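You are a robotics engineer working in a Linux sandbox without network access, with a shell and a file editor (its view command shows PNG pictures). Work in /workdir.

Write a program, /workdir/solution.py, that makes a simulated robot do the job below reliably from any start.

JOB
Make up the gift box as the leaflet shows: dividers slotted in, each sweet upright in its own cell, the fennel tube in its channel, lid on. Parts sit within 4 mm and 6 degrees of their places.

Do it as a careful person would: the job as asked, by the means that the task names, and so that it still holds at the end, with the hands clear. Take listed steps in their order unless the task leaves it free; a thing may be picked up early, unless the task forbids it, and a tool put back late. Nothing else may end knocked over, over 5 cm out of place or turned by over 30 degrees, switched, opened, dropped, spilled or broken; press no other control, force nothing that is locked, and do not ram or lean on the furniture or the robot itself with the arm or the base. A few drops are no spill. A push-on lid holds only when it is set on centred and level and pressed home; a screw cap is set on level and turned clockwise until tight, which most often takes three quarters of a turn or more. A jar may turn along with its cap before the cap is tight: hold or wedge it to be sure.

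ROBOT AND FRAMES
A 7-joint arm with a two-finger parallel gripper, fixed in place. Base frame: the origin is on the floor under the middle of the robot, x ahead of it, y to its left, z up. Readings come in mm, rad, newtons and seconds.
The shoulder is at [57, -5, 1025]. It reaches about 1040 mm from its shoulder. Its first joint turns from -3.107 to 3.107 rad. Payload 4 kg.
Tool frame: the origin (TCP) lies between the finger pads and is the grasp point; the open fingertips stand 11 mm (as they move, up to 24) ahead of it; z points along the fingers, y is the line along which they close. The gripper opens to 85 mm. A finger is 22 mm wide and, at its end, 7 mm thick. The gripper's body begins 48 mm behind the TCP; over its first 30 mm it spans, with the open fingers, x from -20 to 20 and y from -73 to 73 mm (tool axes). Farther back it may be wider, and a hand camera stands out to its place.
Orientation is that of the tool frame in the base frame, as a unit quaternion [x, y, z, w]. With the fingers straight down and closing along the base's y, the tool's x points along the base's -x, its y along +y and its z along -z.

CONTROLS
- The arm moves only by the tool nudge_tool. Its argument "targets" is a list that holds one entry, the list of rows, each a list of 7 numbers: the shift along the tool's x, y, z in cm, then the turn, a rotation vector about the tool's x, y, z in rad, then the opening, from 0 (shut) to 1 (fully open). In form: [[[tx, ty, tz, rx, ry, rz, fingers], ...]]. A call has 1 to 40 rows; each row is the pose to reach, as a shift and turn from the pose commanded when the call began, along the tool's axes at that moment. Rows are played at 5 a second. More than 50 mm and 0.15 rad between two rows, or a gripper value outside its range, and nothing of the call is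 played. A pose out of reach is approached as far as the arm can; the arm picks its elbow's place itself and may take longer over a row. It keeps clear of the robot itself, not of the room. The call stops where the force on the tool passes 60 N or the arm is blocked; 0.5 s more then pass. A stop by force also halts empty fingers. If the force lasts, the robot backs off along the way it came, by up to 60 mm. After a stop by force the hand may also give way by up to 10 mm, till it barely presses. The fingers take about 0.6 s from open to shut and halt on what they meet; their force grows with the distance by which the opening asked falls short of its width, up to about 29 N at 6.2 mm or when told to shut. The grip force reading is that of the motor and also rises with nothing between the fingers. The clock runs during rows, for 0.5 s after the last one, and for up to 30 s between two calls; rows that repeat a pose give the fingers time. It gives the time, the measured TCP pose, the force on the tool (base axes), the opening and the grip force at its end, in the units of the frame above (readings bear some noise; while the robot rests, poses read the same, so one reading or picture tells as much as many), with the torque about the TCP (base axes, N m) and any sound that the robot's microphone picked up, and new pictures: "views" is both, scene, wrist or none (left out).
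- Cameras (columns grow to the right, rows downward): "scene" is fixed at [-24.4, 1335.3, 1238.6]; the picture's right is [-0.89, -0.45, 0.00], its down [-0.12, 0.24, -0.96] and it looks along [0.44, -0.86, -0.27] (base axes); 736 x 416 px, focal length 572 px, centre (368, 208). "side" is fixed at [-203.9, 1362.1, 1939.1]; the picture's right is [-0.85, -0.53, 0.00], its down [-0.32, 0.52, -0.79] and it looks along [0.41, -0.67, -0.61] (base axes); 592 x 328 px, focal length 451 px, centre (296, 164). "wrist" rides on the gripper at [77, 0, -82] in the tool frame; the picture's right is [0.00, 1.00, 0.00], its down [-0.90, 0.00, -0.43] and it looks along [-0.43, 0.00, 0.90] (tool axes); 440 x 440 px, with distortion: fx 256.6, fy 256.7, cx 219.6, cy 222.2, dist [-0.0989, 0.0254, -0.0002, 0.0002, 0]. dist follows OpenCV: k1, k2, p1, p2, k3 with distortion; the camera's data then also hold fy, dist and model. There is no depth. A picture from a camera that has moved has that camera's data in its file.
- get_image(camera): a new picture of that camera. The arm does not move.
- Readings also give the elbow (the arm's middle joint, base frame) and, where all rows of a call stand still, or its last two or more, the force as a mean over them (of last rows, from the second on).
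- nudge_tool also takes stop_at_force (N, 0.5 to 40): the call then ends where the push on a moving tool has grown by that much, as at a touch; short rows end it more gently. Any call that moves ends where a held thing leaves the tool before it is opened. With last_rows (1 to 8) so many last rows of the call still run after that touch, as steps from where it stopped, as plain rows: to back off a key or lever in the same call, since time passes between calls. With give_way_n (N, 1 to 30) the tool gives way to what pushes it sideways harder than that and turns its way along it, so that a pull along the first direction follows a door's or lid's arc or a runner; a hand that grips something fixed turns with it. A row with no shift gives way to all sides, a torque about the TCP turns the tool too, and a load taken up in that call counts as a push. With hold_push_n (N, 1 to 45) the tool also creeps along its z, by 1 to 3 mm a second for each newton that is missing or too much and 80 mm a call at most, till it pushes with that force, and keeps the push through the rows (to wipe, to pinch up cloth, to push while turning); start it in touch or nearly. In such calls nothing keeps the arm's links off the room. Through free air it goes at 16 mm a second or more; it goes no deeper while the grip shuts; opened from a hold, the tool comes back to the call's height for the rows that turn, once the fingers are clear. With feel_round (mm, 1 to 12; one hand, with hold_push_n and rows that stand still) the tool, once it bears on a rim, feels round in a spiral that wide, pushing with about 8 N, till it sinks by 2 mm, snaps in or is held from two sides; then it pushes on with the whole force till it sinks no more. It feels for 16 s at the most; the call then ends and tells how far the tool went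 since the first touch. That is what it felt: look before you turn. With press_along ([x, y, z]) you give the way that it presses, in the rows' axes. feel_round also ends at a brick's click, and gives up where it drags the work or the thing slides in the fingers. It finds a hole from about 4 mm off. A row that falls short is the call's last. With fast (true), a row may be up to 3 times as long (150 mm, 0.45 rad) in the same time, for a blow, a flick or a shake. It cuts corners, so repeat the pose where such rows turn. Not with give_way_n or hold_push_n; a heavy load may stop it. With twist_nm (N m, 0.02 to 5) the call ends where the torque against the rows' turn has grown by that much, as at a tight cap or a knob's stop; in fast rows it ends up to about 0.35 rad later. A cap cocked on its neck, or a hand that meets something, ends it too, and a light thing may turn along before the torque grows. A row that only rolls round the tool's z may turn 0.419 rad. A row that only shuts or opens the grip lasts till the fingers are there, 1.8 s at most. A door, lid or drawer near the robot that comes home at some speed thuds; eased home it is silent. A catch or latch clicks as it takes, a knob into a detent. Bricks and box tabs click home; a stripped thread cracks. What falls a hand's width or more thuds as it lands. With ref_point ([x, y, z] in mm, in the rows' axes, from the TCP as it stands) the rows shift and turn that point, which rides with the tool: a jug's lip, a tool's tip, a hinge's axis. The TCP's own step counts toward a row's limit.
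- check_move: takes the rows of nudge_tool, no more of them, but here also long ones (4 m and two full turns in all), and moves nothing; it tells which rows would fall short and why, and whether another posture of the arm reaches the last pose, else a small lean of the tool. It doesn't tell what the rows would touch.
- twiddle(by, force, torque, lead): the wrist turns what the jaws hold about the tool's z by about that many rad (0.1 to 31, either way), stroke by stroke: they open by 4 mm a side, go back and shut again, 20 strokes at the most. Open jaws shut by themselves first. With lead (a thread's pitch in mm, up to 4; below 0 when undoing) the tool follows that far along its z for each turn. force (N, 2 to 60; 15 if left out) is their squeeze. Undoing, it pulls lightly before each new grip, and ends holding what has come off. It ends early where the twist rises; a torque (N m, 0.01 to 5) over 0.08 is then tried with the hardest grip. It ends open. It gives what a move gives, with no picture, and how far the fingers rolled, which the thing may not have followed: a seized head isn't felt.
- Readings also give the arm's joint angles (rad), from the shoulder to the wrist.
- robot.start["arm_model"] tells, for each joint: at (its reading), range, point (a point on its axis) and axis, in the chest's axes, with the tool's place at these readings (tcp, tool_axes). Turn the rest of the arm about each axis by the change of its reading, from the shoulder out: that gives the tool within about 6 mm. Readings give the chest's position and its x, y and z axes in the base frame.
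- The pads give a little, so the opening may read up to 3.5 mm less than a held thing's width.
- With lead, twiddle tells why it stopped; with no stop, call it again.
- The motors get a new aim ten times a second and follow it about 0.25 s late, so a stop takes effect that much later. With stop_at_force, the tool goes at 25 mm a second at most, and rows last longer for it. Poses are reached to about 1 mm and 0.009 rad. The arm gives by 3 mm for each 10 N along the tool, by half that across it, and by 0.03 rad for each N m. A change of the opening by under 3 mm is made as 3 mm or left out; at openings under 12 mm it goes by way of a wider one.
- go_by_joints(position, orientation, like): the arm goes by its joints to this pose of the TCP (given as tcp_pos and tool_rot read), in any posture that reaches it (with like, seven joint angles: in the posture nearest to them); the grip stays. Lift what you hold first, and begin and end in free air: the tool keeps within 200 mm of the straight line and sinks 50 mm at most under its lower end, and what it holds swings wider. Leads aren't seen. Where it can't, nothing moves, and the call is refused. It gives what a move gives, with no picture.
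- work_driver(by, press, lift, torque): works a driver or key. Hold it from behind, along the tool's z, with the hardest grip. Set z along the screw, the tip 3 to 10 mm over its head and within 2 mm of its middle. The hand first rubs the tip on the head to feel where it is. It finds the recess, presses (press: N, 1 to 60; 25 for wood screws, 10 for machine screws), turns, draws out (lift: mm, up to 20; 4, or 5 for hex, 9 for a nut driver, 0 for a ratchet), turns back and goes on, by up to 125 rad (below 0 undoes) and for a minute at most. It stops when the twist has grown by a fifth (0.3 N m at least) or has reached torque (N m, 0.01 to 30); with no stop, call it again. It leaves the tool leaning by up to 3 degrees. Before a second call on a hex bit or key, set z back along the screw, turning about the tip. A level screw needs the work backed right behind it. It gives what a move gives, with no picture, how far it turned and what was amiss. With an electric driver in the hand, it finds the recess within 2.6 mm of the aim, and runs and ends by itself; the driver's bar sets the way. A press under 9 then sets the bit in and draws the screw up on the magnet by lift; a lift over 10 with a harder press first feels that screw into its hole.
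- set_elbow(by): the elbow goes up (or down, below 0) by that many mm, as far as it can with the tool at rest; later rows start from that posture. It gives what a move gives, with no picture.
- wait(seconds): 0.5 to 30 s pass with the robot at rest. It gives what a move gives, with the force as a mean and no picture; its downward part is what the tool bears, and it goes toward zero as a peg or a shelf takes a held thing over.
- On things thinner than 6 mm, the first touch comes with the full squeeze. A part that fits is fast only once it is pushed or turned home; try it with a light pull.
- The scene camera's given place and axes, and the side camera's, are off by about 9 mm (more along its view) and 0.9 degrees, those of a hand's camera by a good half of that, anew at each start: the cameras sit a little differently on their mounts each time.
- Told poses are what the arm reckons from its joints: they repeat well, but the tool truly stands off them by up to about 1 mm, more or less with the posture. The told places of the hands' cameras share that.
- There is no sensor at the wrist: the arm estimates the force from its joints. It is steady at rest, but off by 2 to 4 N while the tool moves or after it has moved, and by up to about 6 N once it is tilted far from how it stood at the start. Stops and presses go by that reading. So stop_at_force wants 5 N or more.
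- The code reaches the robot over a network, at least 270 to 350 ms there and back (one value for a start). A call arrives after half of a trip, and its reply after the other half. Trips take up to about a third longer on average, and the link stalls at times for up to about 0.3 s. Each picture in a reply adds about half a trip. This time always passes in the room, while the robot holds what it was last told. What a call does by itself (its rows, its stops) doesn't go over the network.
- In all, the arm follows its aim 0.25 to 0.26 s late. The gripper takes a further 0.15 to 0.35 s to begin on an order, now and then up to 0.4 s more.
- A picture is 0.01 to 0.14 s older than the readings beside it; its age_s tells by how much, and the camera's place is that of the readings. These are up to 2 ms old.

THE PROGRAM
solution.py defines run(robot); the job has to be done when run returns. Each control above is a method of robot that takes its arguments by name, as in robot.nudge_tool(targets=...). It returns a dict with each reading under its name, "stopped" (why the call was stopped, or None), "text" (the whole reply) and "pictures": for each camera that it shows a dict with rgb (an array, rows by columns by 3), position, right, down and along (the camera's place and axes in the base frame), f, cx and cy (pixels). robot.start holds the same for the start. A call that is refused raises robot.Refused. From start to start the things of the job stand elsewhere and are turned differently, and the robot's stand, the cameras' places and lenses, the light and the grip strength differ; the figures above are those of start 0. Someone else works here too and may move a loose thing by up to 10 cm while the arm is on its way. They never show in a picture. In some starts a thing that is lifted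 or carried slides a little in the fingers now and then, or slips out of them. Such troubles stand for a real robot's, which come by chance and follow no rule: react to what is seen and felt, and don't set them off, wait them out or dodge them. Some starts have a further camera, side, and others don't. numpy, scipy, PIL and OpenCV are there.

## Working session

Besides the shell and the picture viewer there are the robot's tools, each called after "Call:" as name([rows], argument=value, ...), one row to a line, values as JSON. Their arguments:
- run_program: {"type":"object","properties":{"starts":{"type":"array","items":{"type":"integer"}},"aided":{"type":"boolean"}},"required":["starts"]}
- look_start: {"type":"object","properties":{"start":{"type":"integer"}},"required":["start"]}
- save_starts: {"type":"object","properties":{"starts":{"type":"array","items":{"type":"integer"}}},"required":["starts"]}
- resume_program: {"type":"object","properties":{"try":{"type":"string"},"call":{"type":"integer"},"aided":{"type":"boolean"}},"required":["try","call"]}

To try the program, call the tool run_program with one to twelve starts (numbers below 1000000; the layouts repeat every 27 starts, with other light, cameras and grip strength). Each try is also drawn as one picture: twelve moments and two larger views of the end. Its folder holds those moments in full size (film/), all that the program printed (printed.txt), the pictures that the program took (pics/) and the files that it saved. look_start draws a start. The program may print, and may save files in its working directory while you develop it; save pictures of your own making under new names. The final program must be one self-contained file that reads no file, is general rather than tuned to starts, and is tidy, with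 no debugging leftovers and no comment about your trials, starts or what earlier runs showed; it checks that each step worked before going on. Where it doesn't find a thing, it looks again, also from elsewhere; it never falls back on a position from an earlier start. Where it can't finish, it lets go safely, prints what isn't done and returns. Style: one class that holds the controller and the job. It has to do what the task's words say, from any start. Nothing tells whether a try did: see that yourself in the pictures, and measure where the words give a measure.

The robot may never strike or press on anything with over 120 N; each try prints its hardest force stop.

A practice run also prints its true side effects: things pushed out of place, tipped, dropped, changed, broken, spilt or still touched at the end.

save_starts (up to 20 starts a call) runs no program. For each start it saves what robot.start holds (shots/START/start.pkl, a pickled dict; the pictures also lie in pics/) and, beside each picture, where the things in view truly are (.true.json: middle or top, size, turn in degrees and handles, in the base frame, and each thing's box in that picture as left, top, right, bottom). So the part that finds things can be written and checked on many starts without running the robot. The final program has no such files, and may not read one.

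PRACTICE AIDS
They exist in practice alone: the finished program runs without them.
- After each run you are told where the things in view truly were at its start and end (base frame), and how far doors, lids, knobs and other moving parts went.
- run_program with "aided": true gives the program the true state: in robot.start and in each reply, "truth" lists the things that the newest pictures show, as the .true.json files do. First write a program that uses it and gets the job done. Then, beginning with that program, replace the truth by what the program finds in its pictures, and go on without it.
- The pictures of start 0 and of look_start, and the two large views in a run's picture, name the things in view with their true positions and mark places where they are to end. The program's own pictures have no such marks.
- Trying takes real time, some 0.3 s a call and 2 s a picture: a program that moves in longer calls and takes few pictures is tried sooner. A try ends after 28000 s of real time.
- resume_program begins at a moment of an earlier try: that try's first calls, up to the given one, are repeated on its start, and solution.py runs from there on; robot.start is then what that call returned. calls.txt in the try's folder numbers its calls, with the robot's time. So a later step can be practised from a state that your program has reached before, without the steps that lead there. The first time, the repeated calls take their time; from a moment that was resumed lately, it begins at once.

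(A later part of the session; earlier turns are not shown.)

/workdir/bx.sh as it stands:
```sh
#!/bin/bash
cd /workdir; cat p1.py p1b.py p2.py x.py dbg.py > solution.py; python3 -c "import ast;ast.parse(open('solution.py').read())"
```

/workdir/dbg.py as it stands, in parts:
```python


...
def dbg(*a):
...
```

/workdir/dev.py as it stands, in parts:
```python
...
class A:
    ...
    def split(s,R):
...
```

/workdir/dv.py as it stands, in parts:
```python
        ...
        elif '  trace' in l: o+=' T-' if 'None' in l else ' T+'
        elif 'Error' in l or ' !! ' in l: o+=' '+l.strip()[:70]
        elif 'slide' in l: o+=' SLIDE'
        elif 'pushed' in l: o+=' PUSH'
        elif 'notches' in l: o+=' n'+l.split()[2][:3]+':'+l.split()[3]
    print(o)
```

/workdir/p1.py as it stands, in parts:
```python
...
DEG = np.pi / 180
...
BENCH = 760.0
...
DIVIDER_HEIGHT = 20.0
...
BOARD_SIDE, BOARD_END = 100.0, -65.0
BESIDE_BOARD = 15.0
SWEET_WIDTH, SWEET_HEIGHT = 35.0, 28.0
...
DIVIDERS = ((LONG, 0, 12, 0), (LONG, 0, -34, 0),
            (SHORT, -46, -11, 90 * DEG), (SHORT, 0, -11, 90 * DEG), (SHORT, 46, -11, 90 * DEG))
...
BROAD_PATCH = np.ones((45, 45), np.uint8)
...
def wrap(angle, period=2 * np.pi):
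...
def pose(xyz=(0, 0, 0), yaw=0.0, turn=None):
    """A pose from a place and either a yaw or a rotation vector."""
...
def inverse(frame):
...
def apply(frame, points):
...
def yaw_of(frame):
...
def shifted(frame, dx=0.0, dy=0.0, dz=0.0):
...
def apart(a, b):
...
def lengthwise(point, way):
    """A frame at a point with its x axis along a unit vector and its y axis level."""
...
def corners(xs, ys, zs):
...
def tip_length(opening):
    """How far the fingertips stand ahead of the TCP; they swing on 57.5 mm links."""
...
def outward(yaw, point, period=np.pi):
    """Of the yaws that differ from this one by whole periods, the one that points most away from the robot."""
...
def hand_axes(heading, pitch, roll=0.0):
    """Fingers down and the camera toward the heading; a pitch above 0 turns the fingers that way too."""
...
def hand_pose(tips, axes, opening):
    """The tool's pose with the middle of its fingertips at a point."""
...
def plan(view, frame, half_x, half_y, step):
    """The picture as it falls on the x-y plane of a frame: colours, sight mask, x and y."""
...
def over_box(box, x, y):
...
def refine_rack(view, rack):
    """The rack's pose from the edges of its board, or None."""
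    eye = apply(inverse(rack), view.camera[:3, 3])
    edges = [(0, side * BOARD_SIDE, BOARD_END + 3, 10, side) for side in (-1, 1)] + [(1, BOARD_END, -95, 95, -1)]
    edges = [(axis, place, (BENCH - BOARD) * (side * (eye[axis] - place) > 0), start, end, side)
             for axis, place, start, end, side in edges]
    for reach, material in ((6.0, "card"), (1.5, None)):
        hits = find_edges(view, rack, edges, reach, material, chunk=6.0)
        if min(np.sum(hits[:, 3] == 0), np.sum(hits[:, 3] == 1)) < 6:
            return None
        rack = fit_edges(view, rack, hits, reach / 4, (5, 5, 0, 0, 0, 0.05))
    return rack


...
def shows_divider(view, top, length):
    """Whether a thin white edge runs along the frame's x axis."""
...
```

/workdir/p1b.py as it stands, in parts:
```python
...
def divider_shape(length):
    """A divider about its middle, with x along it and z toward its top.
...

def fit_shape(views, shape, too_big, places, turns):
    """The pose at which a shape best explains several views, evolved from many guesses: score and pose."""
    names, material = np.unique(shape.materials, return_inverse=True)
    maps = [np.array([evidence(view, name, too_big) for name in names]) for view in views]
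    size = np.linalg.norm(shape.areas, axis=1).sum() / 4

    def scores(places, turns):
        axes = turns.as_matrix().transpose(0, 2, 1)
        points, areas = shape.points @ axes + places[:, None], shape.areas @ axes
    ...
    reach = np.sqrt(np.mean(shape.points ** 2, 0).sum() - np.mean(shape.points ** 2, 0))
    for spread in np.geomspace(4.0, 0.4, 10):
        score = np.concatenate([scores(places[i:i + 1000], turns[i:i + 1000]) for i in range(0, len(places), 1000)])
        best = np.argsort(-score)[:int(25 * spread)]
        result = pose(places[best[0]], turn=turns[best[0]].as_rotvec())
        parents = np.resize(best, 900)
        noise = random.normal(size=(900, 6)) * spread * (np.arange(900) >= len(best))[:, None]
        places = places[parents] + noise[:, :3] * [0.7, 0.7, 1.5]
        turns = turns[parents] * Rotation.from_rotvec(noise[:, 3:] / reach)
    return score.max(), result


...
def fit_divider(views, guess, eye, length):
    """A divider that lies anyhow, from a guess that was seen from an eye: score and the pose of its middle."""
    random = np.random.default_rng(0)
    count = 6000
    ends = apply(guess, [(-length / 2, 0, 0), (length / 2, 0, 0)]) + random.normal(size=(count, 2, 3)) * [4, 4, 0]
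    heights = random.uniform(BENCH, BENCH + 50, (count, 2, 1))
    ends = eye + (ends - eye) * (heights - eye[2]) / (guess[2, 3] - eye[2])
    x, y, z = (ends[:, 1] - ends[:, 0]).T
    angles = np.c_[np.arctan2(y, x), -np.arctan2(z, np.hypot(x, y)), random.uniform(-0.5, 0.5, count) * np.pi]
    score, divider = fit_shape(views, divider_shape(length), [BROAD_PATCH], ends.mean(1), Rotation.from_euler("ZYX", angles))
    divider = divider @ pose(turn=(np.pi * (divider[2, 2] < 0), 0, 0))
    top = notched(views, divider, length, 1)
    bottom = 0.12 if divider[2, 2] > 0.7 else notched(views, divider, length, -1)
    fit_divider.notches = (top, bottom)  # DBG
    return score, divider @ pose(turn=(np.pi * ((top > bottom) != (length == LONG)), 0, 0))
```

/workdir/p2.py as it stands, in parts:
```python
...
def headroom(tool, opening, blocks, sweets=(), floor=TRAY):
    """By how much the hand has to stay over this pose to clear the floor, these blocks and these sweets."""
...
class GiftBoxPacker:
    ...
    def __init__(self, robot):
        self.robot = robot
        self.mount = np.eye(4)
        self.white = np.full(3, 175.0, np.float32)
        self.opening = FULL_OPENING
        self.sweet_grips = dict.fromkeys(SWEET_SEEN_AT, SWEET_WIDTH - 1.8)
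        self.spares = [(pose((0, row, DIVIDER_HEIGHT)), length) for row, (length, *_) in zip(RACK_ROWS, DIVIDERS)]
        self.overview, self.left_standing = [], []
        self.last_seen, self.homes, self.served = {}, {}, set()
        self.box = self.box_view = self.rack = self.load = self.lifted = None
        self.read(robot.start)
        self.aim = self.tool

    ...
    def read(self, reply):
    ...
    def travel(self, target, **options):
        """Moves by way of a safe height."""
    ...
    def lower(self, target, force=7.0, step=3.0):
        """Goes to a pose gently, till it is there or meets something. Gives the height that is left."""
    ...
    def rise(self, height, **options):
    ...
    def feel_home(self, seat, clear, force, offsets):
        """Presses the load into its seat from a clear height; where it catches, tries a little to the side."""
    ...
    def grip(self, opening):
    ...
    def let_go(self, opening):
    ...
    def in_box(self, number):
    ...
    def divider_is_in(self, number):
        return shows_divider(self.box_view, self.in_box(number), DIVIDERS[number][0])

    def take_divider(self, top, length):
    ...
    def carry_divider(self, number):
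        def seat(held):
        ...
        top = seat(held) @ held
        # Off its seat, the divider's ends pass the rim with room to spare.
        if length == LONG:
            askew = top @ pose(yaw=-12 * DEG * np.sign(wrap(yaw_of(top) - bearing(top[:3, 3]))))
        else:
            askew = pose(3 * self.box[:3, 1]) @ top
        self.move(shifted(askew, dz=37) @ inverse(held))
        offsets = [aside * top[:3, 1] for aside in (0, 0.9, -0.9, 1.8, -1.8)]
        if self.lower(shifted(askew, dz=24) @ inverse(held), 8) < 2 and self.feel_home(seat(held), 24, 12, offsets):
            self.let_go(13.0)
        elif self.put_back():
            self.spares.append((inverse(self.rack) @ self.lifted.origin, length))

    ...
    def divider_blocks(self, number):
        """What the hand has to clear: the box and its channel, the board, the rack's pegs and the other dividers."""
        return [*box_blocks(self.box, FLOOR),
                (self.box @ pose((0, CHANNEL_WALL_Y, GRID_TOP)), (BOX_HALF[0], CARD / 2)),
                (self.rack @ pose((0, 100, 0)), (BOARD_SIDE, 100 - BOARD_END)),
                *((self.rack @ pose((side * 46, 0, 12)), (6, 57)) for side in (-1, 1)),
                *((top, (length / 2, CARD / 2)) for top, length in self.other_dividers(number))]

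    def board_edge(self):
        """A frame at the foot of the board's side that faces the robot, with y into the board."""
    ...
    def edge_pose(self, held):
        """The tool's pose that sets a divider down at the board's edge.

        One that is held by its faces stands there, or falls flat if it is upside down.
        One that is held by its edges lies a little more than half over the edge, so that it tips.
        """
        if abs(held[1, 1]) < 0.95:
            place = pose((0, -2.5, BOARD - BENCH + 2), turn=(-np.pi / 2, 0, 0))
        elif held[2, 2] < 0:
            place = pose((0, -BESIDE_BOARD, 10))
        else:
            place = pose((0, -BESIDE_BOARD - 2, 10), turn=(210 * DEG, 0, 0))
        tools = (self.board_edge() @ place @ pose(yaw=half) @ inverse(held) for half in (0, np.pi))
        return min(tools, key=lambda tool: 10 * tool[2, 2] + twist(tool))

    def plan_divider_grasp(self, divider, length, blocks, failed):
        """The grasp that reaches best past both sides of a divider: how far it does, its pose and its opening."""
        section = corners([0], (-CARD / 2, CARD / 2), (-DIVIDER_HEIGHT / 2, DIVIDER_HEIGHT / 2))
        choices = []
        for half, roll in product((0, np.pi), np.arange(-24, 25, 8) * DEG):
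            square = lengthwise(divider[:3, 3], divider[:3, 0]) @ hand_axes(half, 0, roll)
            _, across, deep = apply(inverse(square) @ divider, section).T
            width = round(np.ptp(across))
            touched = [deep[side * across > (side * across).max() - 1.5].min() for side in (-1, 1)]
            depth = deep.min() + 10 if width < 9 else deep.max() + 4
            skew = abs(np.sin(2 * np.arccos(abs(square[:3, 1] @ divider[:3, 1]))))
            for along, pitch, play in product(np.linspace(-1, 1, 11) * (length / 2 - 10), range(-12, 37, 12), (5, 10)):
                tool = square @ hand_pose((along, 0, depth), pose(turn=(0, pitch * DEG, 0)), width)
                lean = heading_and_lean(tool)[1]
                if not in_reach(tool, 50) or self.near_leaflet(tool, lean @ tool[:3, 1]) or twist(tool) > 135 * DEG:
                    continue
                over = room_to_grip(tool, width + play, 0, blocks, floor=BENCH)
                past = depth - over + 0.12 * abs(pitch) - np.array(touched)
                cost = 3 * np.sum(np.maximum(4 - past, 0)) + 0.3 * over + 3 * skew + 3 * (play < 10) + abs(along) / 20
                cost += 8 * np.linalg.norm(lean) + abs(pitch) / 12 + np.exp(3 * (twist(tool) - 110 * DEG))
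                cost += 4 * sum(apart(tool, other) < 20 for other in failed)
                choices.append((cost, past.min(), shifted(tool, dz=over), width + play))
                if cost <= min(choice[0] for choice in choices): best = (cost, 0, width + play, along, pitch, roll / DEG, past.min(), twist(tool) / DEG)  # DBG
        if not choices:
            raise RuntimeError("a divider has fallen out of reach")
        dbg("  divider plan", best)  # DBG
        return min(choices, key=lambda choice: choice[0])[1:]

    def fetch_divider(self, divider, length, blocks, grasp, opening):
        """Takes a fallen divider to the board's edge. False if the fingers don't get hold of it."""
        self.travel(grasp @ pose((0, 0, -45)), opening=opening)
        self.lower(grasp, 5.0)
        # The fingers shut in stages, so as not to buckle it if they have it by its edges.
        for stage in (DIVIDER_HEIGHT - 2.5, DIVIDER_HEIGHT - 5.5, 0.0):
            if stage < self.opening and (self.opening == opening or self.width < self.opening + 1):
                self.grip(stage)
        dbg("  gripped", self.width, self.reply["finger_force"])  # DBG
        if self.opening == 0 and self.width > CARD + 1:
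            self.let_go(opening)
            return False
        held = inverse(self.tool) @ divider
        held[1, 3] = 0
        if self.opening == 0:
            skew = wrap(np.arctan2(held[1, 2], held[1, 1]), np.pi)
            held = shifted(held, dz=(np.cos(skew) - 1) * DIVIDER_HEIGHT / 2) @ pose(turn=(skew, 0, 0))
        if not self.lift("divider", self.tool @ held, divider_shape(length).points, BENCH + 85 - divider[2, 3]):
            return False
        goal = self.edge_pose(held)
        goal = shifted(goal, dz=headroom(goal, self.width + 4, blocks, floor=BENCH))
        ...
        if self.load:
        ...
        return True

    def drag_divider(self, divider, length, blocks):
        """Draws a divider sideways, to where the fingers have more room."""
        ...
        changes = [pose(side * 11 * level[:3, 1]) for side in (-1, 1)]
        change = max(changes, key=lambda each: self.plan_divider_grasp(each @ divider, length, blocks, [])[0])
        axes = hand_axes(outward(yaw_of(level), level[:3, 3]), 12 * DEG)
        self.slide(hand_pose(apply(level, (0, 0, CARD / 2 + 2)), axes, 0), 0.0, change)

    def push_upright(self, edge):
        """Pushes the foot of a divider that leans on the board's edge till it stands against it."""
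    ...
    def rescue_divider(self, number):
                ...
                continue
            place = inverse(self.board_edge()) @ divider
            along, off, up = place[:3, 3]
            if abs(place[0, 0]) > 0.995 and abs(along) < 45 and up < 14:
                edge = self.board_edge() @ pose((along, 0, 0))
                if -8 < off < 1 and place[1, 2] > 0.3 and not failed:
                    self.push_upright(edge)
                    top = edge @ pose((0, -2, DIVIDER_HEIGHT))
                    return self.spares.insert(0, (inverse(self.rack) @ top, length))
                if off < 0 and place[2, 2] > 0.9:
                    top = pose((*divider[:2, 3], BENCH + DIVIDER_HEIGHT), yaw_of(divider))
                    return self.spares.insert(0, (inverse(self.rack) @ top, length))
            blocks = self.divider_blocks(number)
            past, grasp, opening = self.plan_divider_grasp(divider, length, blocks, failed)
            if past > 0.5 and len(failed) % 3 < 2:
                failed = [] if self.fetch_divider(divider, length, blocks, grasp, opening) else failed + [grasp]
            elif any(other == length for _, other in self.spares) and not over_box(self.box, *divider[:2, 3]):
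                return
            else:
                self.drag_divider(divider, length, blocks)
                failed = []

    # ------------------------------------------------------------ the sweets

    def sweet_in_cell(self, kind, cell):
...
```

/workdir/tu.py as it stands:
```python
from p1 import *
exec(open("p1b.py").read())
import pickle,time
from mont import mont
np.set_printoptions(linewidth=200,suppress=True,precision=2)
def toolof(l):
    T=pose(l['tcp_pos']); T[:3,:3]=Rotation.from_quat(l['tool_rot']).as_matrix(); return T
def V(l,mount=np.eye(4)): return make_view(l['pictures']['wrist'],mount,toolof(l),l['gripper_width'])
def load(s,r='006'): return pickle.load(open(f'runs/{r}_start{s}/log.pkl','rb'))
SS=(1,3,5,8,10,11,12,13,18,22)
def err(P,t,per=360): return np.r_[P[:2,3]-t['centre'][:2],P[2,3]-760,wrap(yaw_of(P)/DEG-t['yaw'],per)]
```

```bash
cd /workdir && python3 - <<'EOF'
s=open('p2.py').read()
s=s.replace("place = pose((0, -BESIDE_BOARD - 2, 10), turn=(210 * DEG, 0, 0))","place = pose((0, -BESIDE_BOARD - 6, 10), turn=(210 * DEG, 0, 0))")
s=s.replace('''        choices = []
        for half, roll in product((0, np.pi), np.arange(-24, 25, 8) * DEG):
            square = lengthwise(divider[:3, 3], divider[:3, 0]) @ hand_axes(half, 0, roll)
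''','''        way = divider[:3, 0] * [1, 1, abs(divider[2, 0]) > 2 * DEG]
        choices = []
        for half, roll in product((0, np.pi), np.arange(-24, 25, 8) * DEG):
            square = lengthwise(divider[:3, 3], way) @ hand_axes(half, 0, roll)
''')
s=s.replace('''        self.lower(grasp, 5.0)
        # The fingers shut in stages''','''        self.lower(grasp, 5.0, 2.0)
        # The fingers shut in stages''')
a=s.index("            place = inverse(self.board_edge()) @ divider\n")
b=s.index("    # ------------------------------------------------------------ the sweets\n")
s=s[:a]+'''            place = inverse(self.board_edge()) @ divider
            along, off, up = place[:3, 3]
            at_edge = abs(place[0, 0]) > 0.995 and abs(along) < 45 and off < 1 and up < 14
            if at_edge and place[2, 2] > 0.9:
                top = pose((*divider[:2, 3], BENCH + DIVIDER_HEIGHT), yaw_of(divider))
                self.spares.insert(0, (inverse(self.rack) @ top, length))
                return
            if at_edge and off > -8 and place[1, 2] > 0.3:
                self.push_upright(self.board_edge() @ pose((along, 0, 0)))
                continue
            blocks = self.divider_blocks(number)
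            past, grasp, opening = self.plan_divider_grasp(divider, length, blocks, failed)
            if past > -1 and len(failed) < 2:
                # Where they barely reach past it, the fingertips go down till they touch what it lies on.
                grasp = shifted(grasp, dz=-4 * (past < 4))
                failed = [] if self.fetch_divider(divider, length, blocks, grasp, opening) else failed + [grasp]
            elif any(other == length for _, other in self.spares) and up > 8 and not over_box(self.box, *divider[:2, 3]):
                return
            else:
                self.drag_divider(divider, length, blocks)
                failed = []

'''+s[b:]
s=s.replace('''        change = max(changes, key=lambda each: self.plan_divider_grasp(each @ divider, length, blocks, [])[0])
''','''        change = max(changes, key=lambda each: min(2, self.plan_divider_grasp(each @ divider, length, blocks, [])[0])
                     - apart(each @ divider, self.box) / 10)
''')
open('p2.py','w').write(s)
s=open('p1.py').read()
s=s.replace('for reach, material in ((6.0, "card"), (1.5, None)):','for reach, material in ((12.0, "card"), (4.0, "card"), (1.5, None)):')
open('p1.py','w').write(s)
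s=open('p1b.py').read()
s=s.replace("def fit_shape(views, shape, too_big, places, turns):","def fit_shape(views, shape, too_big, places, turns, may_roll=True):")
s=s.replace("Rotation.from_rotvec(noise[:, 3:] / reach)","Rotation.from_rotvec(noise[:, 3:] * [may_roll, 1, 1] / reach)")
s=s.replace('''    score, divider = fit_shape(views, divider_shape(length), [BROAD_PATCH], ends.mean(1), Rotation.from_euler("ZYX", angles))
''','''    for lying in (True, False):
        turns = Rotation.from_euler("ZYX", angles * [1, 1, lying])
        score, divider = fit_shape(views, divider_shape(length), [BROAD_PATCH], ends.mean(1), turns, lying)
        if score > 0.33:  # only a lit face gives that much
            break
''')
open('p1b.py','w').write(s)
s=open('dv.py').read()
s=s.replace("elif 'Error' in l or ' !! ' in l: o+=' '+l.strip()[:70]","elif 'Error' in l or (' !! ' in l and 'held thing' not in l): o+=' '+l.strip()[:70]")
s=s.replace("elif 'notches' in l: o+=' n'+l.split()[2][:3]+':'+l.split()[3]","elif 'RESCUE' in l and 'None' in l: o+=' RACK?'")
s=s.replace("    print(o)","    o=re.sub(r'( plan[^p\\n]*?){2,3} SLIDE',' SLIDE',o); o=re.sub(r'\\n   #\\d+ fit 0.[12]\\d \\[\\d+ \\d+ 7[67]\\d\\] ypr \\S+ \\S+ -?0 err \\[[^\\]]*\\] t0 T\\+',' S+',o); print(o)")
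open('dv.py','w').write(s)
EOF
./bx.sh
```

```text
(no output)
```

Call:
run_program(starts=[19,1,12], aided=true)

```text
start 19: the program ran to its end; ended at 586 s after 186 calls; force stops 0; side effects: none; picture: runs/032_start19/film.png
truly, at the start (base frame, mm): open gift box middle [630.0, 67.0, 777.0], turned 100.0 degrees; long divider middle [570.0, 320.0, 778.0], turned 0.0 degrees; long divider middle [570.0, 295.0, 778.0], turned 0.0 degrees; short divider middle [570.0, 270.0, 778.0], turned 0.0 degrees; short divider middle [570.0, 245.0, 778.0], turned 0.0 degrees; short divider middle [570.0, 220.0, 778.0], turned 0.0 degrees; gift box lid middle [608.0, 448.0, 786.0], turned -13.0 degrees; orange laddu middle [496.0, -132.0, 778.0], turned -82.0 degrees; orange laddu middle [505.0, -195.0, 778.0], turned -82.0 degrees; orange laddu middle [514.0, -259.0, 778.0], turned -82.0 degrees; pistachio barfi middle [548.0, -125.0, 778.0], turned -82.0 degrees; pistachio barfi middle [557.0, -188.0, 778.0], turned -82.0 degrees; pistachio barfi middle [566.0, -252.0, 778.0], turned -82.0 degrees; brown peda middle [599.0, -118.0, 778.0], turned -82.0 degrees; brown peda middle [608.0, -181.0, 778.0], turned -82.0 degrees; brown peda middle [617.0, -244.0, 778.0], turned -82.0 degrees
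truly, at the end (base frame, mm): open gift box middle [631.0, 67.0, 777.0], turned 100.0 degrees; long divider middle [619.0, 65.0, 774.0], turned -80.0 degrees; long divider middle [665.0, 73.0, 774.0], turned -80.0 degrees; short divider middle [650.0, 24.0, 774.0], turned 11.0 degrees; short divider middle [642.0, 69.0, 774.0], turned 10.0 degrees; short divider middle [632.0, 115.0, 787.0], turned 10.0 degrees; gift box lid middle [611.0, 448.0, 786.0], turned -12.0 degrees; orange laddu middle [496.0, -132.0, 778.0], turned -82.0 degrees; orange laddu middle [505.0, -195.0, 778.0], turned -82.0 degrees; orange laddu middle [514.0, -259.0, 778.0], turned -82.0 degrees; pistachio barfi middle [548.0, -125.0, 778.0], turned -82.0 degrees; pistachio barfi middle [557.0, -188.0, 778.0], turned -82.0 degrees; pistachio barfi middle [566.0, -252.0, 778.0], turned -82.0 degrees; brown peda middle [599.0, -118.0, 778.0], turned -82.0 degrees; brown peda middle [608.0, -181.0, 778.0], turned -82.0 degrees; brown peda middle [617.0, -244.0, 778.0], turned -82.0 degrees

start 1: the program ran to its end; ended at 1170 s after 399 calls; force stops 0; side effects: none; picture: runs/032_start1/film.png
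truly, at the start (base frame, mm): open gift box middle [656.0, 86.0, 777.0], turned 83.0 degrees; long divider middle [641.0, 357.0, 778.0], turned -11.0 degrees; long divider middle [636.0, 332.0, 778.0], turned -11.0 degrees; short divider middle [631.0, 308.0, 778.0], turned -11.0 degrees; short divider middle [626.0, 283.0, 778.0], turned -11.0 degrees; short divider middle [621.0, 259.0, 778.0], turned -11.0 degrees; gift box lid middle [640.0, 524.0, 785.0], turned -9.0 degrees; orange laddu middle [543.0, -126.0, 778.0], turned -80.0 degrees; orange laddu middle [553.0, -189.0, 778.0], turned -80.0 degrees; orange laddu middle [564.0, -252.0, 778.0], turned -80.0 degrees; pistachio barfi middle [594.0, -117.0, 778.0], turned -80.0 degrees; pistachio barfi middle [604.0, -180.0, 778.0], turned -80.0 degrees; pistachio barfi middle [615.0, -243.0, 778.0], turned -80.0 degrees; brown peda middle [645.0, -108.0, 778.0], turned -80.0 degrees; brown peda middle [656.0, -172.0, 778.0], turned -80.0 degrees; brown peda middle [666.0, -235.0, 778.0], turned -80.0 degrees
truly, at the end (base frame, mm): open gift box middle [656.0, 87.0, 777.0], turned 83.0 degrees; long divider middle [690.0, 82.0, 774.0], turned 83.0 degrees; long divider middle [644.0, 88.0, 774.0], turned 83.0 degrees; short divider middle [661.0, 40.0, 774.0], turned 173.0 degrees; short divider middle [673.0, 131.0, 774.0], turned -7.0 degrees; short divider middle [666.0, 85.0, 774.0], turned -7.0 degrees; gift box lid middle [640.0, 524.0, 785.0], turned -9.0 degrees; orange laddu middle [543.0, -126.0, 778.0], turned -80.0 degrees; orange laddu middle [553.0, -189.0, 778.0], turned -80.0 degrees; orange laddu middle [564.0, -252.0, 778.0], turned -80.0 degrees; pistachio barfi middle [594.0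, -117.0, 778.0], turned -80.0 degrees; pistachio barfi middle [604.0, -180.0, 778.0], turned -80.0 degrees; pistachio barfi middle [615.0, -243.0, 778.0], turned -80.0 degrees; brown peda middle [645.0, -108.0, 778.0], turned -80.0 degrees; brown peda middle [656.0, -172.0, 778.0], turned -80.0 degrees; brown peda middle [666.0, -235.0, 778.0], turned -80.0 degrees

start 12: the program ran to its end; ended at 1958 s after 670 calls; force stops 0; side effects: none; picture: runs/032_start12/film.png
truly, at the start (base frame, mm): open gift box middle [676.0, 106.0, 777.0], turned -85.0 degrees; long divider middle [693.0, 359.0, 778.0], turned -4.0 degrees; long divider middle [691.0, 334.0, 778.0], turned -4.0 degrees; short divider middle [690.0, 309.0, 778.0], turned -4.0 degrees; short divider middle [688.0, 284.0, 778.0], turned -4.0 degrees; short divider middle [686.0, 259.0, 778.0], turned -4.0 degrees; gift box lid middle [708.0, 491.0, 786.0], turned 4.0 degrees; orange laddu middle [594.0, -98.0, 778.0], turned -88.0 degrees; orange laddu middle [596.0, -162.0, 778.0], turned -88.0 degrees; orange laddu middle [598.0, -226.0, 778.0], turned -88.0 degrees; pistachio barfi middle [646.0, -96.0, 778.0], turned -88.0 degrees; pistachio barfi middle [648.0, -160.0, 778.0], turned -88.0 degrees; pistachio barfi middle [650.0, -224.0, 778.0], turned -88.0 degrees; brown peda middle [698.0, -95.0, 778.0], turned -88.0 degrees; brown peda middle [700.0, -159.0, 778.0], turned -88.0 degrees; brown peda middle [702.0, -223.0, 778.0], turned -88.0 degrees
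truly, at the end (base frame, mm): open gift box middle [677.0, 105.0, 777.0], turned -86.0 degrees; long divider middle [689.0, 106.0, 774.0], turned -86.0 degrees; long divider middle [643.0, 102.0, 774.0], turned -86.0 degrees; short divider middle [663.0, 150.0, 774.0], turned 4.0 degrees; short divider middle [560.0, 317.0, 761.0], turned -93.0 degrees; short divider middle [540.0, 320.0, 761.0], turned -93.0 degrees; gift box lid middle [710.0, 493.0, 786.0], turned 5.0 degrees; orange laddu middle [594.0, -98.0, 778.0], turned -88.0 degrees; orange laddu middle [596.0, -162.0, 778.0], turned -88.0 degrees; orange laddu middle [598.0, -226.0, 778.0], turned -88.0 degrees; pistachio barfi middle [646.0, -96.0, 778.0], turned -88.0 degrees; pistachio barfi middle [648.0, -160.0, 778.0], turned -88.0 degrees; pistachio barfi middle [650.0, -224.0, 778.0], turned -88.0 degrees; brown peda middle [698.0, -95.0, 778.0], turned -88.0 degrees; brown peda middle [700.0, -159.0, 778.0], turned -88.0 degrees; brown peda middle [702.0, -223.0, 778.0], turned -88.0 degrees
EXC
```

```bash
cd /workdir && for s in 19 1 12; do python3 dv.py 032_start$s | cut -c1-130 | head -36; done
```

```text
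032_start19
 T+
#18 DROP 0 12
   #25 fit 1.03 [584 186 794] ypr 123 3 -95 err [0 0 0] t88 plan 3.51 30 0 12 0 8.43 w19.90
   #40 fit 1.14 [468 264 765] ypr 90 1 64 err [ 1 -1 -2] t52 PUSH S+
#58 DROP 0 9
   #65 fit 0.18 [590 243 798] ypr 133 -0 -0 err [ 2 -1  0] t0 plan 0.14 13 0 0 0 10 w2.40 S+ T+
#102 DROP 1 -2
   #109 fit 0.20 [577 295 779] ypr 1 0 -0 err [1 0 1] t0 plan 0.01 13 0 0 0 10 w2.40 S+
#131 DROP 1 19 T+
#139 DROP 2 13
   #146 fit 0.23 [622 119 794] ypr 20 1 0 err [ 1 -1  0] t0 plan 2.68 13 0 12 0 11.4 w2.40 S+
#168 DROP 2 18 T+
#176 DROP 3 16 T+
#184 DROP 4 13
032_start1
 T+
#18 DROP 0 15
   #25 fit 0.20 [644 119 793] ypr 76 -12 -0 err [1 0 1] t12 plan 1.79 13 0 0 0 9.99 w2.40 S+
#47 DROP 0 -2
   #54 fit 0.90 [641 348 773] ypr 169 0 -114 err [ 2  1 -2] t123 plan 113. 27 -48 0 -16 -17. T+
   #74 fit 1.08 [640 348 774] ypr 169 -0 -111 err [ 1  1 -1] t123 plan 6.39 30 0 0 0 2.94 w2.40
   #91 fit 1.25 [508 328 761] ypr 78 0 90 err [1 0 0] t90 plan 18.2 30 0 0 0 1.18 w19.50
   #107 fit 1.15 [527 324 765] ypr 78 -0 72 err [ 1  1 -1] t60 PUSH S+
#125 DROP 1 20 T+
#133 DROP 2 2
   #140 fit 0.21 [632 307 778] ypr 2 0 0 err [1 0 0] t0 plan 0.09 13 0 0 0 9.73 w2.40 S+
#162 DROP 2 5
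   #169 fit 1.19 [630 322 778] ypr 15 1 -101 err [ 1  0 -3] t114 plan 1.16 30 0 0 0 6.94 w20
   #185 fit 1.23 [530 325 765] ypr 79 -1 69 err [ 1  0 -2] t57 PUSH S+ T+
#217 DROP 3 8
   #224 fit 0.93 [643 209 764] ypr 7 -0 105 err [ 1  0 -1] t110 SLIDE
   #244 fit 1.08 [643 209 765] ypr 7 -2 95 err [1 0 0] t97 plan 30.6 25 46 12 8 0.24 w20
   #259 fit 1.17 [530 323 765] ypr 79 -0 69 err [ 2  0 -1] t57 PUSH S+
#277 DROP 3 -3
   #284 fit 0.75 [626 274 774] ypr 168 -0 -116 err [ 1  1 -2] t123 plan 101. 25 -11 0 -24 -17. T+
   #305 fit 0.98 [626 274 773] ypr 169 -0 -113 err [ 1  0 -2] t123 plan 9.71 30 0 0 0 1.97 w2.40
   #322 fit 1.25 [509 328 760] ypr 79 0 90 err [ 1  1 -1] t90 plan 24.8 30 0 0 0 0.15 w0 LOST
   #335 fit 1.26 [509 328 759] ypr 79 0 91 err [ 1  0 -2] t90 plan 26.9 30 23 0 0 -0.1 w0 LOST
   #347 fit 1.25 [510 328 760] ypr 79 -0 92 err [ 2  0 -1] t90 SLIDE
   #364 fit 1.24 [502 330 760] ypr 79 0 90 err [ 1  0 -1] t90 plan 24.4 30 0 0 0 0.26 w20
   #379 fit 1.13 [531 323 765] ypr 78 -0 66 err [ 2  0 -2] t56 PUSH S+
#397 DROP 4 13
032_start12
 T+
#18 DROP 0 1
   #25 fit 0.21 [693 361 786] ypr 2 1 0 err [-1  0  0] t0 plan 1.64 13 -32 0 0 10 w2.30 S+
#47 DROP 0 3
   #54 fit 1.21 [687 376 774] ypr 15 4 -90 err [ 0  0 -1] t90 plan 2.75 30 0 12 0 6.59 w0 LOST
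   #66 fit 1.21 [686 376 774] ypr 15 4 -89 err [-1  0 -1] t90 plan 6.59 30 -16 24 0 7.05 w20
   #81 fit 1.23 [581 313 764] ypr 86 0 73 err [ 0  0 -1] t64 PUSH S+ T+
#114 DROP 1 5
   #121 fit 1.13 [684 348 780] ypr 27 7 -96 err [-1  0 -1] t101 plan 2.33 30 0 12 0 8.42 w20
   #136 fit 1.21 [582 313 765] ypr 86 1 73 err [-1  0 -1] t62 PUSH
   #147 fit 0.21 [590 313 769] ypr 86 0 0 err [ 1  0 -1] t14 T+
#154 DROP 1 18 T+
#162 DROP 2 15 T+
#170 DROP 3 11
   #177 fit 0.89 [674 147 784] ypr 13 -2 -94 err [-2  0 -1] t90 plan 18.7 30 58 12 -8 1.63 w20
   #192 fit 1.25 [585 311 764] ypr 87 -0 -106 err [-1  0 -2] t119 plan 32.7 30 -58 24 -8 -0.8 w2.30
   #209 fit 1.31 [569 316 760] ypr 88 0 88 err [ 0  0 -1] t90 plan 26.2 25 0 0 0 0.21 w0 LOST
   #222 fit 1.31 [568 316 761] ypr 88 1 89 err [0 1 0] t90 plan 19.0 30 46 0 0 1.39 w15.70
   #238 fit 1.31 [568 315 761] ypr 88 0 85 err [0 0 0] t90 plan 18.7 30 34 0 0 0.68 w15.70 LOST
   #250 fit 1.31 [567 316 760] ypr 88 0 89 err [-1  1 -1] t90 plan 22.6 30 11 0 0 0.51 w0 LOST
   #263 fit 1.32 [568 315 761] ypr 88 -0 88 err [-1  0  0] t90 SLIDE
   #282 fit 1.30 [561 316 761] ypr 88 1 90 err [-1  1  0] t90 plan 18.5 30 0 0 0 1.15 w20 T+
#298 DROP 3 5
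   #305 fit 1.30 [683 301 777] ypr 24 -0 -90 err [-1  0  0] t90 plan 0.04 30 0 0 0 7 w20
   #320 fit 1.16 [568 314 762] ypr 86 -0 82 err [-1  0 -1] t78 plan 10.7 30 0 0 0 1.29 w0 LOST
   #332 fit 1.16 [583 313 766] ypr 87 -0 83 err [-1  0  1] t64 plan 17.0 30 -58 24 -8 2.76 w0 LOST
   #344 fit 1.17 [561 317 761] ypr 83 0 88 err [-1  0 -2] t82 SLIDE
   #361 fit 1.17 [568 316 762] ypr 84 -1 86 err [-1  0 -1] t81 plan 11.1 30 -34 0 0 2.06 w0 LOST
   #374 fit 1.29 [557 318 760] ypr 88 -0 88 err [-1  1 -1] t90 plan 20.2 30 0 0 0 0.68 w0 LOST
   #387 fit 1.00 [559 318 760] ypr 88 1 89 err [ 0  0 -1] t90 SLIDE
   #406 fit 1.17 [562 318 761] ypr 87 -0 86 err [-1  0  0] t90 plan 14.2 30 0 0 0 1.33 w0 LOST
   #420 fit 1.17 [562 318 762] ypr 87 0 85 err [-1  0  1] t90 plan 12.1 30 0 0 0 1.54 w0 LOST
   #433 fit 1.08 [562 318 761] ypr 87 -0 89 err [-1  0  0] t90 plan 19.7 30 23 0 0 1.10 w0 LOST
   #446 fit 1.16 [563 318 761] ypr 87 -0 86 err [0 0 0] t90 SLIDE
   #465 fit 1.30 [555 319 761] ypr 87 0 90 err [-1  1  0] t90 plan 17.3 30 0 0 0 1.35 w0 LOST
```

```bash
cd /workdir && cat > t21.py <<'EOF'
from tu import *
import sys,re
for d in sys.argv[1:]:
    L=pickle.load(open('runs/'+d+'/log.pkl','rb')); last=None; n=0
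    for l in open('runs/'+d+'/dbg.txt'):
        if 'fallen divider' in l: last=[float(x) for x in re.findall(r'-?\d+\.?\d*',l.split('divider')[1])]
        if 'gripped' in l and last and last[0]>1.24 and last[3]<763:
            i=int(l.split()[0][1:]); j=i
            while 'stop_at_force' not in L[j]['args']: j-=1
            o=[]
            for e in L[j:i+1]:
                T=pose(e['tcp_pos'],turn=Rotation.from_quat(e['tool_rot']).as_rotvec()); w=e['gripper_width']
                tips=apply(T,corners((-11,11),(-w/2,w/2),[tip_length(w)]))[:,2]-760
                o.append('w%.1f f%.0f z%.1f-%.1f F%.1f%s'%(w,e['finger_force'],tips.min(),tips.max(),e['ft_force'][2],'S' if e['stopped'] else ''))
            print(d[4:],i,' | '.join(o)); n+=1
            if n>5: break
EOF
python3 t21.py 032_start1 032_start12
```

```text
start1 95 w29.6 f0 z1.9-2.0 F1.2S | w17.9 f1 z1.8-1.8 F2.1 | w19.5 f21 z0.9-0.9 F0.3
start1 328 w30.1 f0 z2.0-2.0 F0.6S | w13.6 f0 z2.2-2.2 F2.4S | w17.3 f0 z2.1-2.2 F0.8 | w14.4 f0 z2.2-2.3 F0.8 | w0.0 f29 z2.4-2.5 F0.7
start1 340 w30.1 f0 z2.1-2.1 F1.1S | w17.3 f0 z2.1-2.1 F3.0 | w15.2 f0 z2.3-2.4 F2.7 | w0.0 f30 z2.2-2.3 F2.6
start12 214 w25.2 f0 z1.2-1.3 F2.4S | w17.1 f1 z1.3-1.4 F3.3 | w15.1 f0 z1.8-2.0 F3.9 | w0.0 f32 z1.9-2.0 F3.6
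start12 226 w30.4 f0 z1.6-1.7 F4.0S | w17.7 f0 z1.8-1.8 F4.9 | w15.7 f1 z1.9-2.0 F4.6
start12 242 w30.7 f0 z1.8-1.9 F1.8S | w17.7 f0 z1.6-1.6 F3.6 | w15.7 f1 z1.6-1.7 F4.8
start12 255 w29.6 f0 z1.6-1.7 F2.3S | w17.7 f0 z1.7-1.7 F2.9 | w12.8 f0 z1.9-1.9 F4.5 | w0.0 f33 z1.9-1.9 F5.5
start12 285 w29.9 f0 z-0.3--0.3 F2.8S | w20.0 f16 z-0.5--0.4 F3.7
start12 379 w29.9 f0 z2.0-2.1 F3.2S | w17.1 f0 z1.8-1.9 F4.0 | w14.5 f0 z2.0-2.1 F3.7 | w0.0 f33 z1.9-2.0 F3.4
```

```bash
cd /workdir && python3 - <<'EOF'
from tu import *
for d,idx in (('032_start1',(95,328,340,368)),('032_start12',(214,226,255,285))):
    L=pickle.load(open('runs/'+d+'/log.pkl','rb'))
    for i in idx:
        j=i
        while 'stop_at_force' not in L[j]['args']: j-=1
        e=L[j]; T=pose(e['tcp_pos'],turn=Rotation.from_quat(e['tool_rot']).as_rotvec())
        k=j
        while not L[k].get('truth'): k-=1
        t=min([t for t in L[k]['truth'] if 'divider' in t['name']],key=lambda t:np.linalg.norm(np.array(t['centre'])-T[:3,3]))
        print(d,j,apply(inverse(T),t['centre']).round(1),round(wrap(t['yaw']-yaw_of(T)/DEG,180),1),t['centre'],t['size'],e['stopped'][:60] if e['stopped'] else '',np.round(L[j-1]['tcp_pos']),L[j-1]['gripper_width'],e['ft_force'],e['ft_torque'])
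EOF
```

```text
032_start1 93 [-0.6 -1.1 24.7] 0.4 [507.0, 328.0, 761.0] [182.0, 3.0, 20.0] stopped in row 23: the force on the tool changed by as much  [508. 329. 826.] 29.6 [-0.4, -0.4, 1.2] [-0.15, -0.05, 0.13]
032_start1 324 [-0.3 -0.9 24.7] 0.1 [508.0, 327.0, 761.0] [136.0, 3.0, 20.0] stopped in row 23: the force on the tool changed by as much  [510. 327. 826.] 30.1 [0.1, 0.2, 0.6] [-0.12, -0.03, 0.22]
032_start1 337 [-23.4  -1.8  24.8] 0.4 [508.0, 328.0, 761.0] [136.0, 3.0, 20.0] stopped in row 23: the force on the tool changed by as much  [514. 351. 826.] 30.1 [-0.6, 0.4, 1.1] [-0.26, -0.18, 0.11]
032_start1 366 [-0.4 -1.  22.3] -0.4 [501.0, 330.0, 761.0] [136.0, 3.0, 20.0]  [502. 330. 826.] 30.4 [-1.1, -0.8, 4.2] [-0.17, 0.0, 0.11]
032_start12 211 [-0.5  0.1 24.3] 0.4 [569.0, 316.0, 761.0] [136.0, 3.0, 20.0] stopped in row 23: the force on the tool changed by as much  [568. 317. 825.] 25.2 [0.3, -1.8, 2.4] [0.41, 0.15, 0.04]
032_start12 224 [-47.1   0.1  24.4] 0.1 [568.0, 315.0, 761.0] [136.0, 3.0, 20.0] stopped in row 23: the force on the tool changed by as much  [570. 362. 825.] 30.4 [-0.3, -1.7, 4.0] [0.21, 0.0, 0.2]
032_start12 252 [-12.1   1.   24.4] 0.3 [568.0, 315.0, 761.0] [136.0, 3.0, 20.0] stopped in row 23: the force on the tool changed by as much  [568. 328. 826.] 29.6 [1.4, -0.1, 2.3] [0.05, 0.22, 0.22]
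032_start12 284 [-0.6  1.3 22.4] -0.1 [562.0, 315.0, 761.0] [136.0, 3.0, 20.0] stopped in row 23: the force on the tool changed by as much  [561. 316. 825.] 29.9 [-1.0, 0.5, 2.8] [-0.02, -0.07, 0.2]
```

```bash
cd /workdir && python3 - <<'EOF'
s=open('p2.py').read()
s=s.replace("place = pose((0, -BESIDE_BOARD - 6, 10), turn=(210 * DEG, 0, 0))","place = pose((0, -BESIDE_BOARD - 10, 10), turn=(210 * DEG, 0, 0))")
s=s.replace("(self.rack @ pose((0, 100, 0)), (BOARD_SIDE, 100 - BOARD_END)),","(self.rack @ pose((0, 100, 0)), (BOARD_SIDE + 4, 104 - BOARD_END)),")
s=s.replace('''            if stage < self.opening and (self.opening == opening or self.width < self.opening + 1):
                self.grip(stage)
''','''            if stage < opening - 3:
                self.grip(stage)
                if self.width > stage + 1 and self.reply["finger_force"] > 3:
                    break
''')
s=s.replace('''        return shows_divider(self.box_view, self.in_box(number), DIVIDERS[number][0])
''','''        """Whether a divider shows in its place and is home. One that has only dropped in is pressed with a finger."""
        top = self.in_box(number)
        if not shows_divider(self.box_view, top, DIVIDERS[number][0]):
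            return False
        if number not in self.seated:
            touch = hand_pose(top[:3, 3], hand_axes(outward(yaw_of(top), top[:3, 3]), 15 * DEG), 0)
            touch = shifted(touch, dz=headroom(touch, 0, self.box_blocks))
            self.travel(shifted(touch, dz=28), opening=0.0)
            if self.lower(shifted(touch, dz=-6), 10, 2.0) < 6 + 1.5:
                self.seated.add(number)
            self.rise(25)
        return number in self.seated
''')
s=s.replace('''self.feel_home(seat(held), 24, 12, offsets):
            self.let_go(13.0)
''','''self.feel_home(seat(held), 24, 12, offsets):
            self.let_go(13.0)
            self.seated.add(number)
''')
s=s.replace("self.last_seen, self.homes, self.served = {}, {}, set()","self.last_seen, self.homes, self.seated, self.served = {}, {}, set(), set()")
open('p2.py','w').write(s)
s=open('p1.py').read()
s=s.replace("BESIDE_BOARD = 15.0","BESIDE_BOARD = 17.0")
open('p1.py','w').write(s)
s=open('dv.py').read()
s=s.replace("elif 'pushed' in l","elif '  lower' in l and 'stopped' in l and float(l.split()[2])>5: o+=' L%.0f'%float(l.split()[2])\n        elif 'pushed' in l")
open('dv.py','w').write(s)
EOF
./bx.sh; grep -h "  lower" runs/025_start{14,19,20,25,26}/dbg.txt runs/029_start21/dbg.txt | grep stopped | awk '{printf "%.0f ",$3}'; echo; grep -h "  lower" runs/025_start{14,19,20,25,26}/dbg.txt runs/029_start21/dbg.txt | wc -l
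```

```text
10 7 7 7 7 7 7 7 7 7 7 7 7 7 7 7 6 7 6 7 10 7 7 7 7 7 7 7 
280
```

Call:
run_program(starts=[12,19,7], aided=true)

```text
start 12: the program ran to its end; ended at 3629 s after 1268 calls; force stops 0; side effects: none; picture: runs/033_start12/film.png
truly, at the start (base frame, mm): open gift box middle [676.0, 106.0, 777.0], turned -85.0 degrees; long divider middle [693.0, 359.0, 778.0], turned -4.0 degrees; long divider middle [691.0, 334.0, 778.0], turned -4.0 degrees; short divider middle [690.0, 309.0, 778.0], turned -4.0 degrees; short divider middle [688.0, 284.0, 778.0], turned -4.0 degrees; short divider middle [686.0, 259.0, 778.0], turned -4.0 degrees; gift box lid middle [708.0, 491.0, 786.0], turned 4.0 degrees; orange laddu middle [594.0, -98.0, 778.0], turned -88.0 degrees; orange laddu middle [596.0, -162.0, 778.0], turned -88.0 degrees; orange laddu middle [598.0, -226.0, 778.0], turned -88.0 degrees; pistachio barfi middle [646.0, -96.0, 778.0], turned -88.0 degrees; pistachio barfi middle [648.0, -160.0, 778.0], turned -88.0 degrees; pistachio barfi middle [650.0, -224.0, 778.0], turned -88.0 degrees; brown peda middle [698.0, -95.0, 778.0], turned -88.0 degrees; brown peda middle [700.0, -159.0, 778.0], turned -88.0 degrees; brown peda middle [702.0, -223.0, 778.0], turned -88.0 degrees
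truly, at the end (base frame, mm): open gift box middle [678.0, 114.0, 777.0], turned -84.0 degrees; long divider middle [644.0, 110.0, 774.0], turned 96.0 degrees; long divider middle [690.0, 115.0, 774.0], turned 96.0 degrees; short divider middle [668.0, 112.0, 774.0], turned -174.0 degrees; short divider middle [671.0, 67.0, 774.0], turned 6.0 degrees; short divider middle [662.0, 158.0, 774.0], turned 6.0 degrees; gift box lid middle [710.0, 497.0, 786.0], turned 7.0 degrees; orange laddu middle [594.0, -98.0, 778.0], turned -88.0 degrees; orange laddu middle [596.0, -162.0, 778.0], turned -88.0 degrees; orange laddu middle [598.0, -226.0, 778.0], turned -88.0 degrees; pistachio barfi middle [646.0, -96.0, 778.0], turned -88.0 degrees; pistachio barfi middle [648.0, -160.0, 778.0], turned -88.0 degrees; pistachio barfi middle [650.0, -224.0, 778.0], turned -88.0 degrees; brown peda middle [698.0, -95.0, 778.0], turned -88.0 degrees; brown peda middle [700.0, -159.0, 778.0], turned -88.0 degrees; brown peda middle [702.0, -223.0, 778.0], turned -88.0 degrees

start 19: the program ran to its end; ended at 1300 s after 441 calls; force stops 0; side effects: none; picture: runs/033_start19/film.png
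truly, at the start (base frame, mm): open gift box middle [630.0, 67.0, 777.0], turned 100.0 degrees; long divider middle [570.0, 320.0, 778.0], turned 0.0 degrees; long divider middle [570.0, 295.0, 778.0], turned 0.0 degrees; short divider middle [570.0, 270.0, 778.0], turned 0.0 degrees; short divider middle [570.0, 245.0, 778.0], turned 0.0 degrees; short divider middle [570.0, 220.0, 778.0], turned 0.0 degrees; gift box lid middle [608.0, 448.0, 786.0], turned -13.0 degrees; orange laddu middle [496.0, -132.0, 778.0], turned -82.0 degrees; orange laddu middle [505.0, -195.0, 778.0], turned -82.0 degrees; orange laddu middle [514.0, -259.0, 778.0], turned -82.0 degrees; pistachio barfi middle [548.0, -125.0, 778.0], turned -82.0 degrees; pistachio barfi middle [557.0, -188.0, 778.0], turned -82.0 degrees; pistachio barfi middle [566.0, -252.0, 778.0], turned -82.0 degrees; brown peda middle [599.0, -118.0, 778.0], turned -82.0 degrees; brown peda middle [608.0, -181.0, 778.0], turned -82.0 degrees; brown peda middle [617.0, -244.0, 778.0], turned -82.0 degrees
truly, at the end (base frame, mm): open gift box middle [631.0, 67.0, 777.0], turned 101.0 degrees; long divider middle [620.0, 65.0, 774.0], turned -79.0 degrees; long divider middle [664.0, 74.0, 774.0], turned 101.0 degrees; short divider middle [651.0, 24.0, 774.0], turned -169.0 degrees; short divider middle [642.0, 70.0, 774.0], turned 11.0 degrees; short divider middle [633.0, 114.0, 774.0], turned 11.0 degrees; gift box lid middle [618.0, 452.0, 786.0], turned -9.0 degrees; orange laddu middle [496.0, -132.0, 778.0], turned -82.0 degrees; orange laddu middle [505.0, -195.0, 778.0], turned -82.0 degrees; orange laddu middle [514.0, -259.0, 778.0], turned -82.0 degrees; pistachio barfi middle [548.0, -125.0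, 778.0], turned -82.0 degrees; pistachio barfi middle [557.0, -188.0, 778.0], turned -82.0 degrees; pistachio barfi middle [566.0, -252.0, 778.0], turned -82.0 degrees; brown peda middle [599.0, -118.0, 778.0], turned -82.0 degrees; brown peda middle [608.0, -181.0, 778.0], turned -82.0 degrees; brown peda middle [617.0, -244.0, 778.0], turned -82.0 degrees

start 7: the program ran to its end; ended at 831 s after 263 calls; force stops 0; side effects: none; picture: runs/033_start7/film.png
truly, at the start (base frame, mm): open gift box middle [715.0, 145.0, 777.0], turned 124.0 degrees; long divider middle [670.0, 420.0, 778.0], turned 0.0 degrees; long divider middle [670.0, 395.0, 778.0], turned 0.0 degrees; short divider middle [670.0, 370.0, 778.0], turned 0.0 degrees; short divider middle [670.0, 345.0, 778.0], turned 0.0 degrees; short divider middle [670.0, 320.0, 778.0], turned 0.0 degrees; gift box lid middle [681.0, 572.0, 786.0], turned -31.0 degrees; orange laddu middle [601.0, -68.0, 778.0], turned -88.0 degrees; orange laddu middle [604.0, -131.0, 778.0], turned -88.0 degrees; orange laddu middle [606.0, -195.0, 778.0], turned -88.0 degrees; pistachio barfi middle [653.0, -65.0, 778.0], turned -88.0 degrees; pistachio barfi middle [655.0, -129.0, 778.0], turned -88.0 degrees; pistachio barfi middle [658.0, -193.0, 778.0], turned -88.0 degrees; brown peda middle [705.0, -63.0, 778.0], turned -88.0 degrees; brown peda middle [707.0, -127.0, 778.0], turned -88.0 degrees; brown peda middle [710.0, -191.0, 778.0], turned -88.0 degrees
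truly, at the end (base frame, mm): open gift box middle [720.0, 146.0, 777.0], turned 122.0 degrees; long divider middle [567.0, 368.0, 770.0], turned -90.0 degrees; long divider middle [565.0, 364.0, 770.0], turned 90.0 degrees; short divider middle [672.0, 369.0, 778.0], turned 0.0 degrees; short divider middle [670.0, 344.0, 778.0], turned 0.0 degrees; short divider middle [670.0, 319.0, 778.0], turned 0.0 degrees; gift box lid middle [681.0, 572.0, 786.0], turned -31.0 degrees; orange laddu middle [601.0, -68.0, 778.0], turned -88.0 degrees; orange laddu middle [604.0, -131.0, 778.0], turned -88.0 degrees; orange laddu middle [606.0, -195.0, 778.0], turned -88.0 degrees; pistachio barfi middle [653.0, -65.0, 778.0], turned -88.0 degrees; pistachio barfi middle [655.0, -129.0, 778.0], turned -88.0 degrees; pistachio barfi middle [658.0, -193.0, 778.0], turned -88.0 degrees; brown peda middle [705.0, -63.0, 778.0], turned -88.0 degrees; brown peda middle [707.0, -127.0, 778.0], turned -88.0 degrees; brown peda middle [710.0, -191.0, 778.0], turned -88.0 degrees
EXC
```

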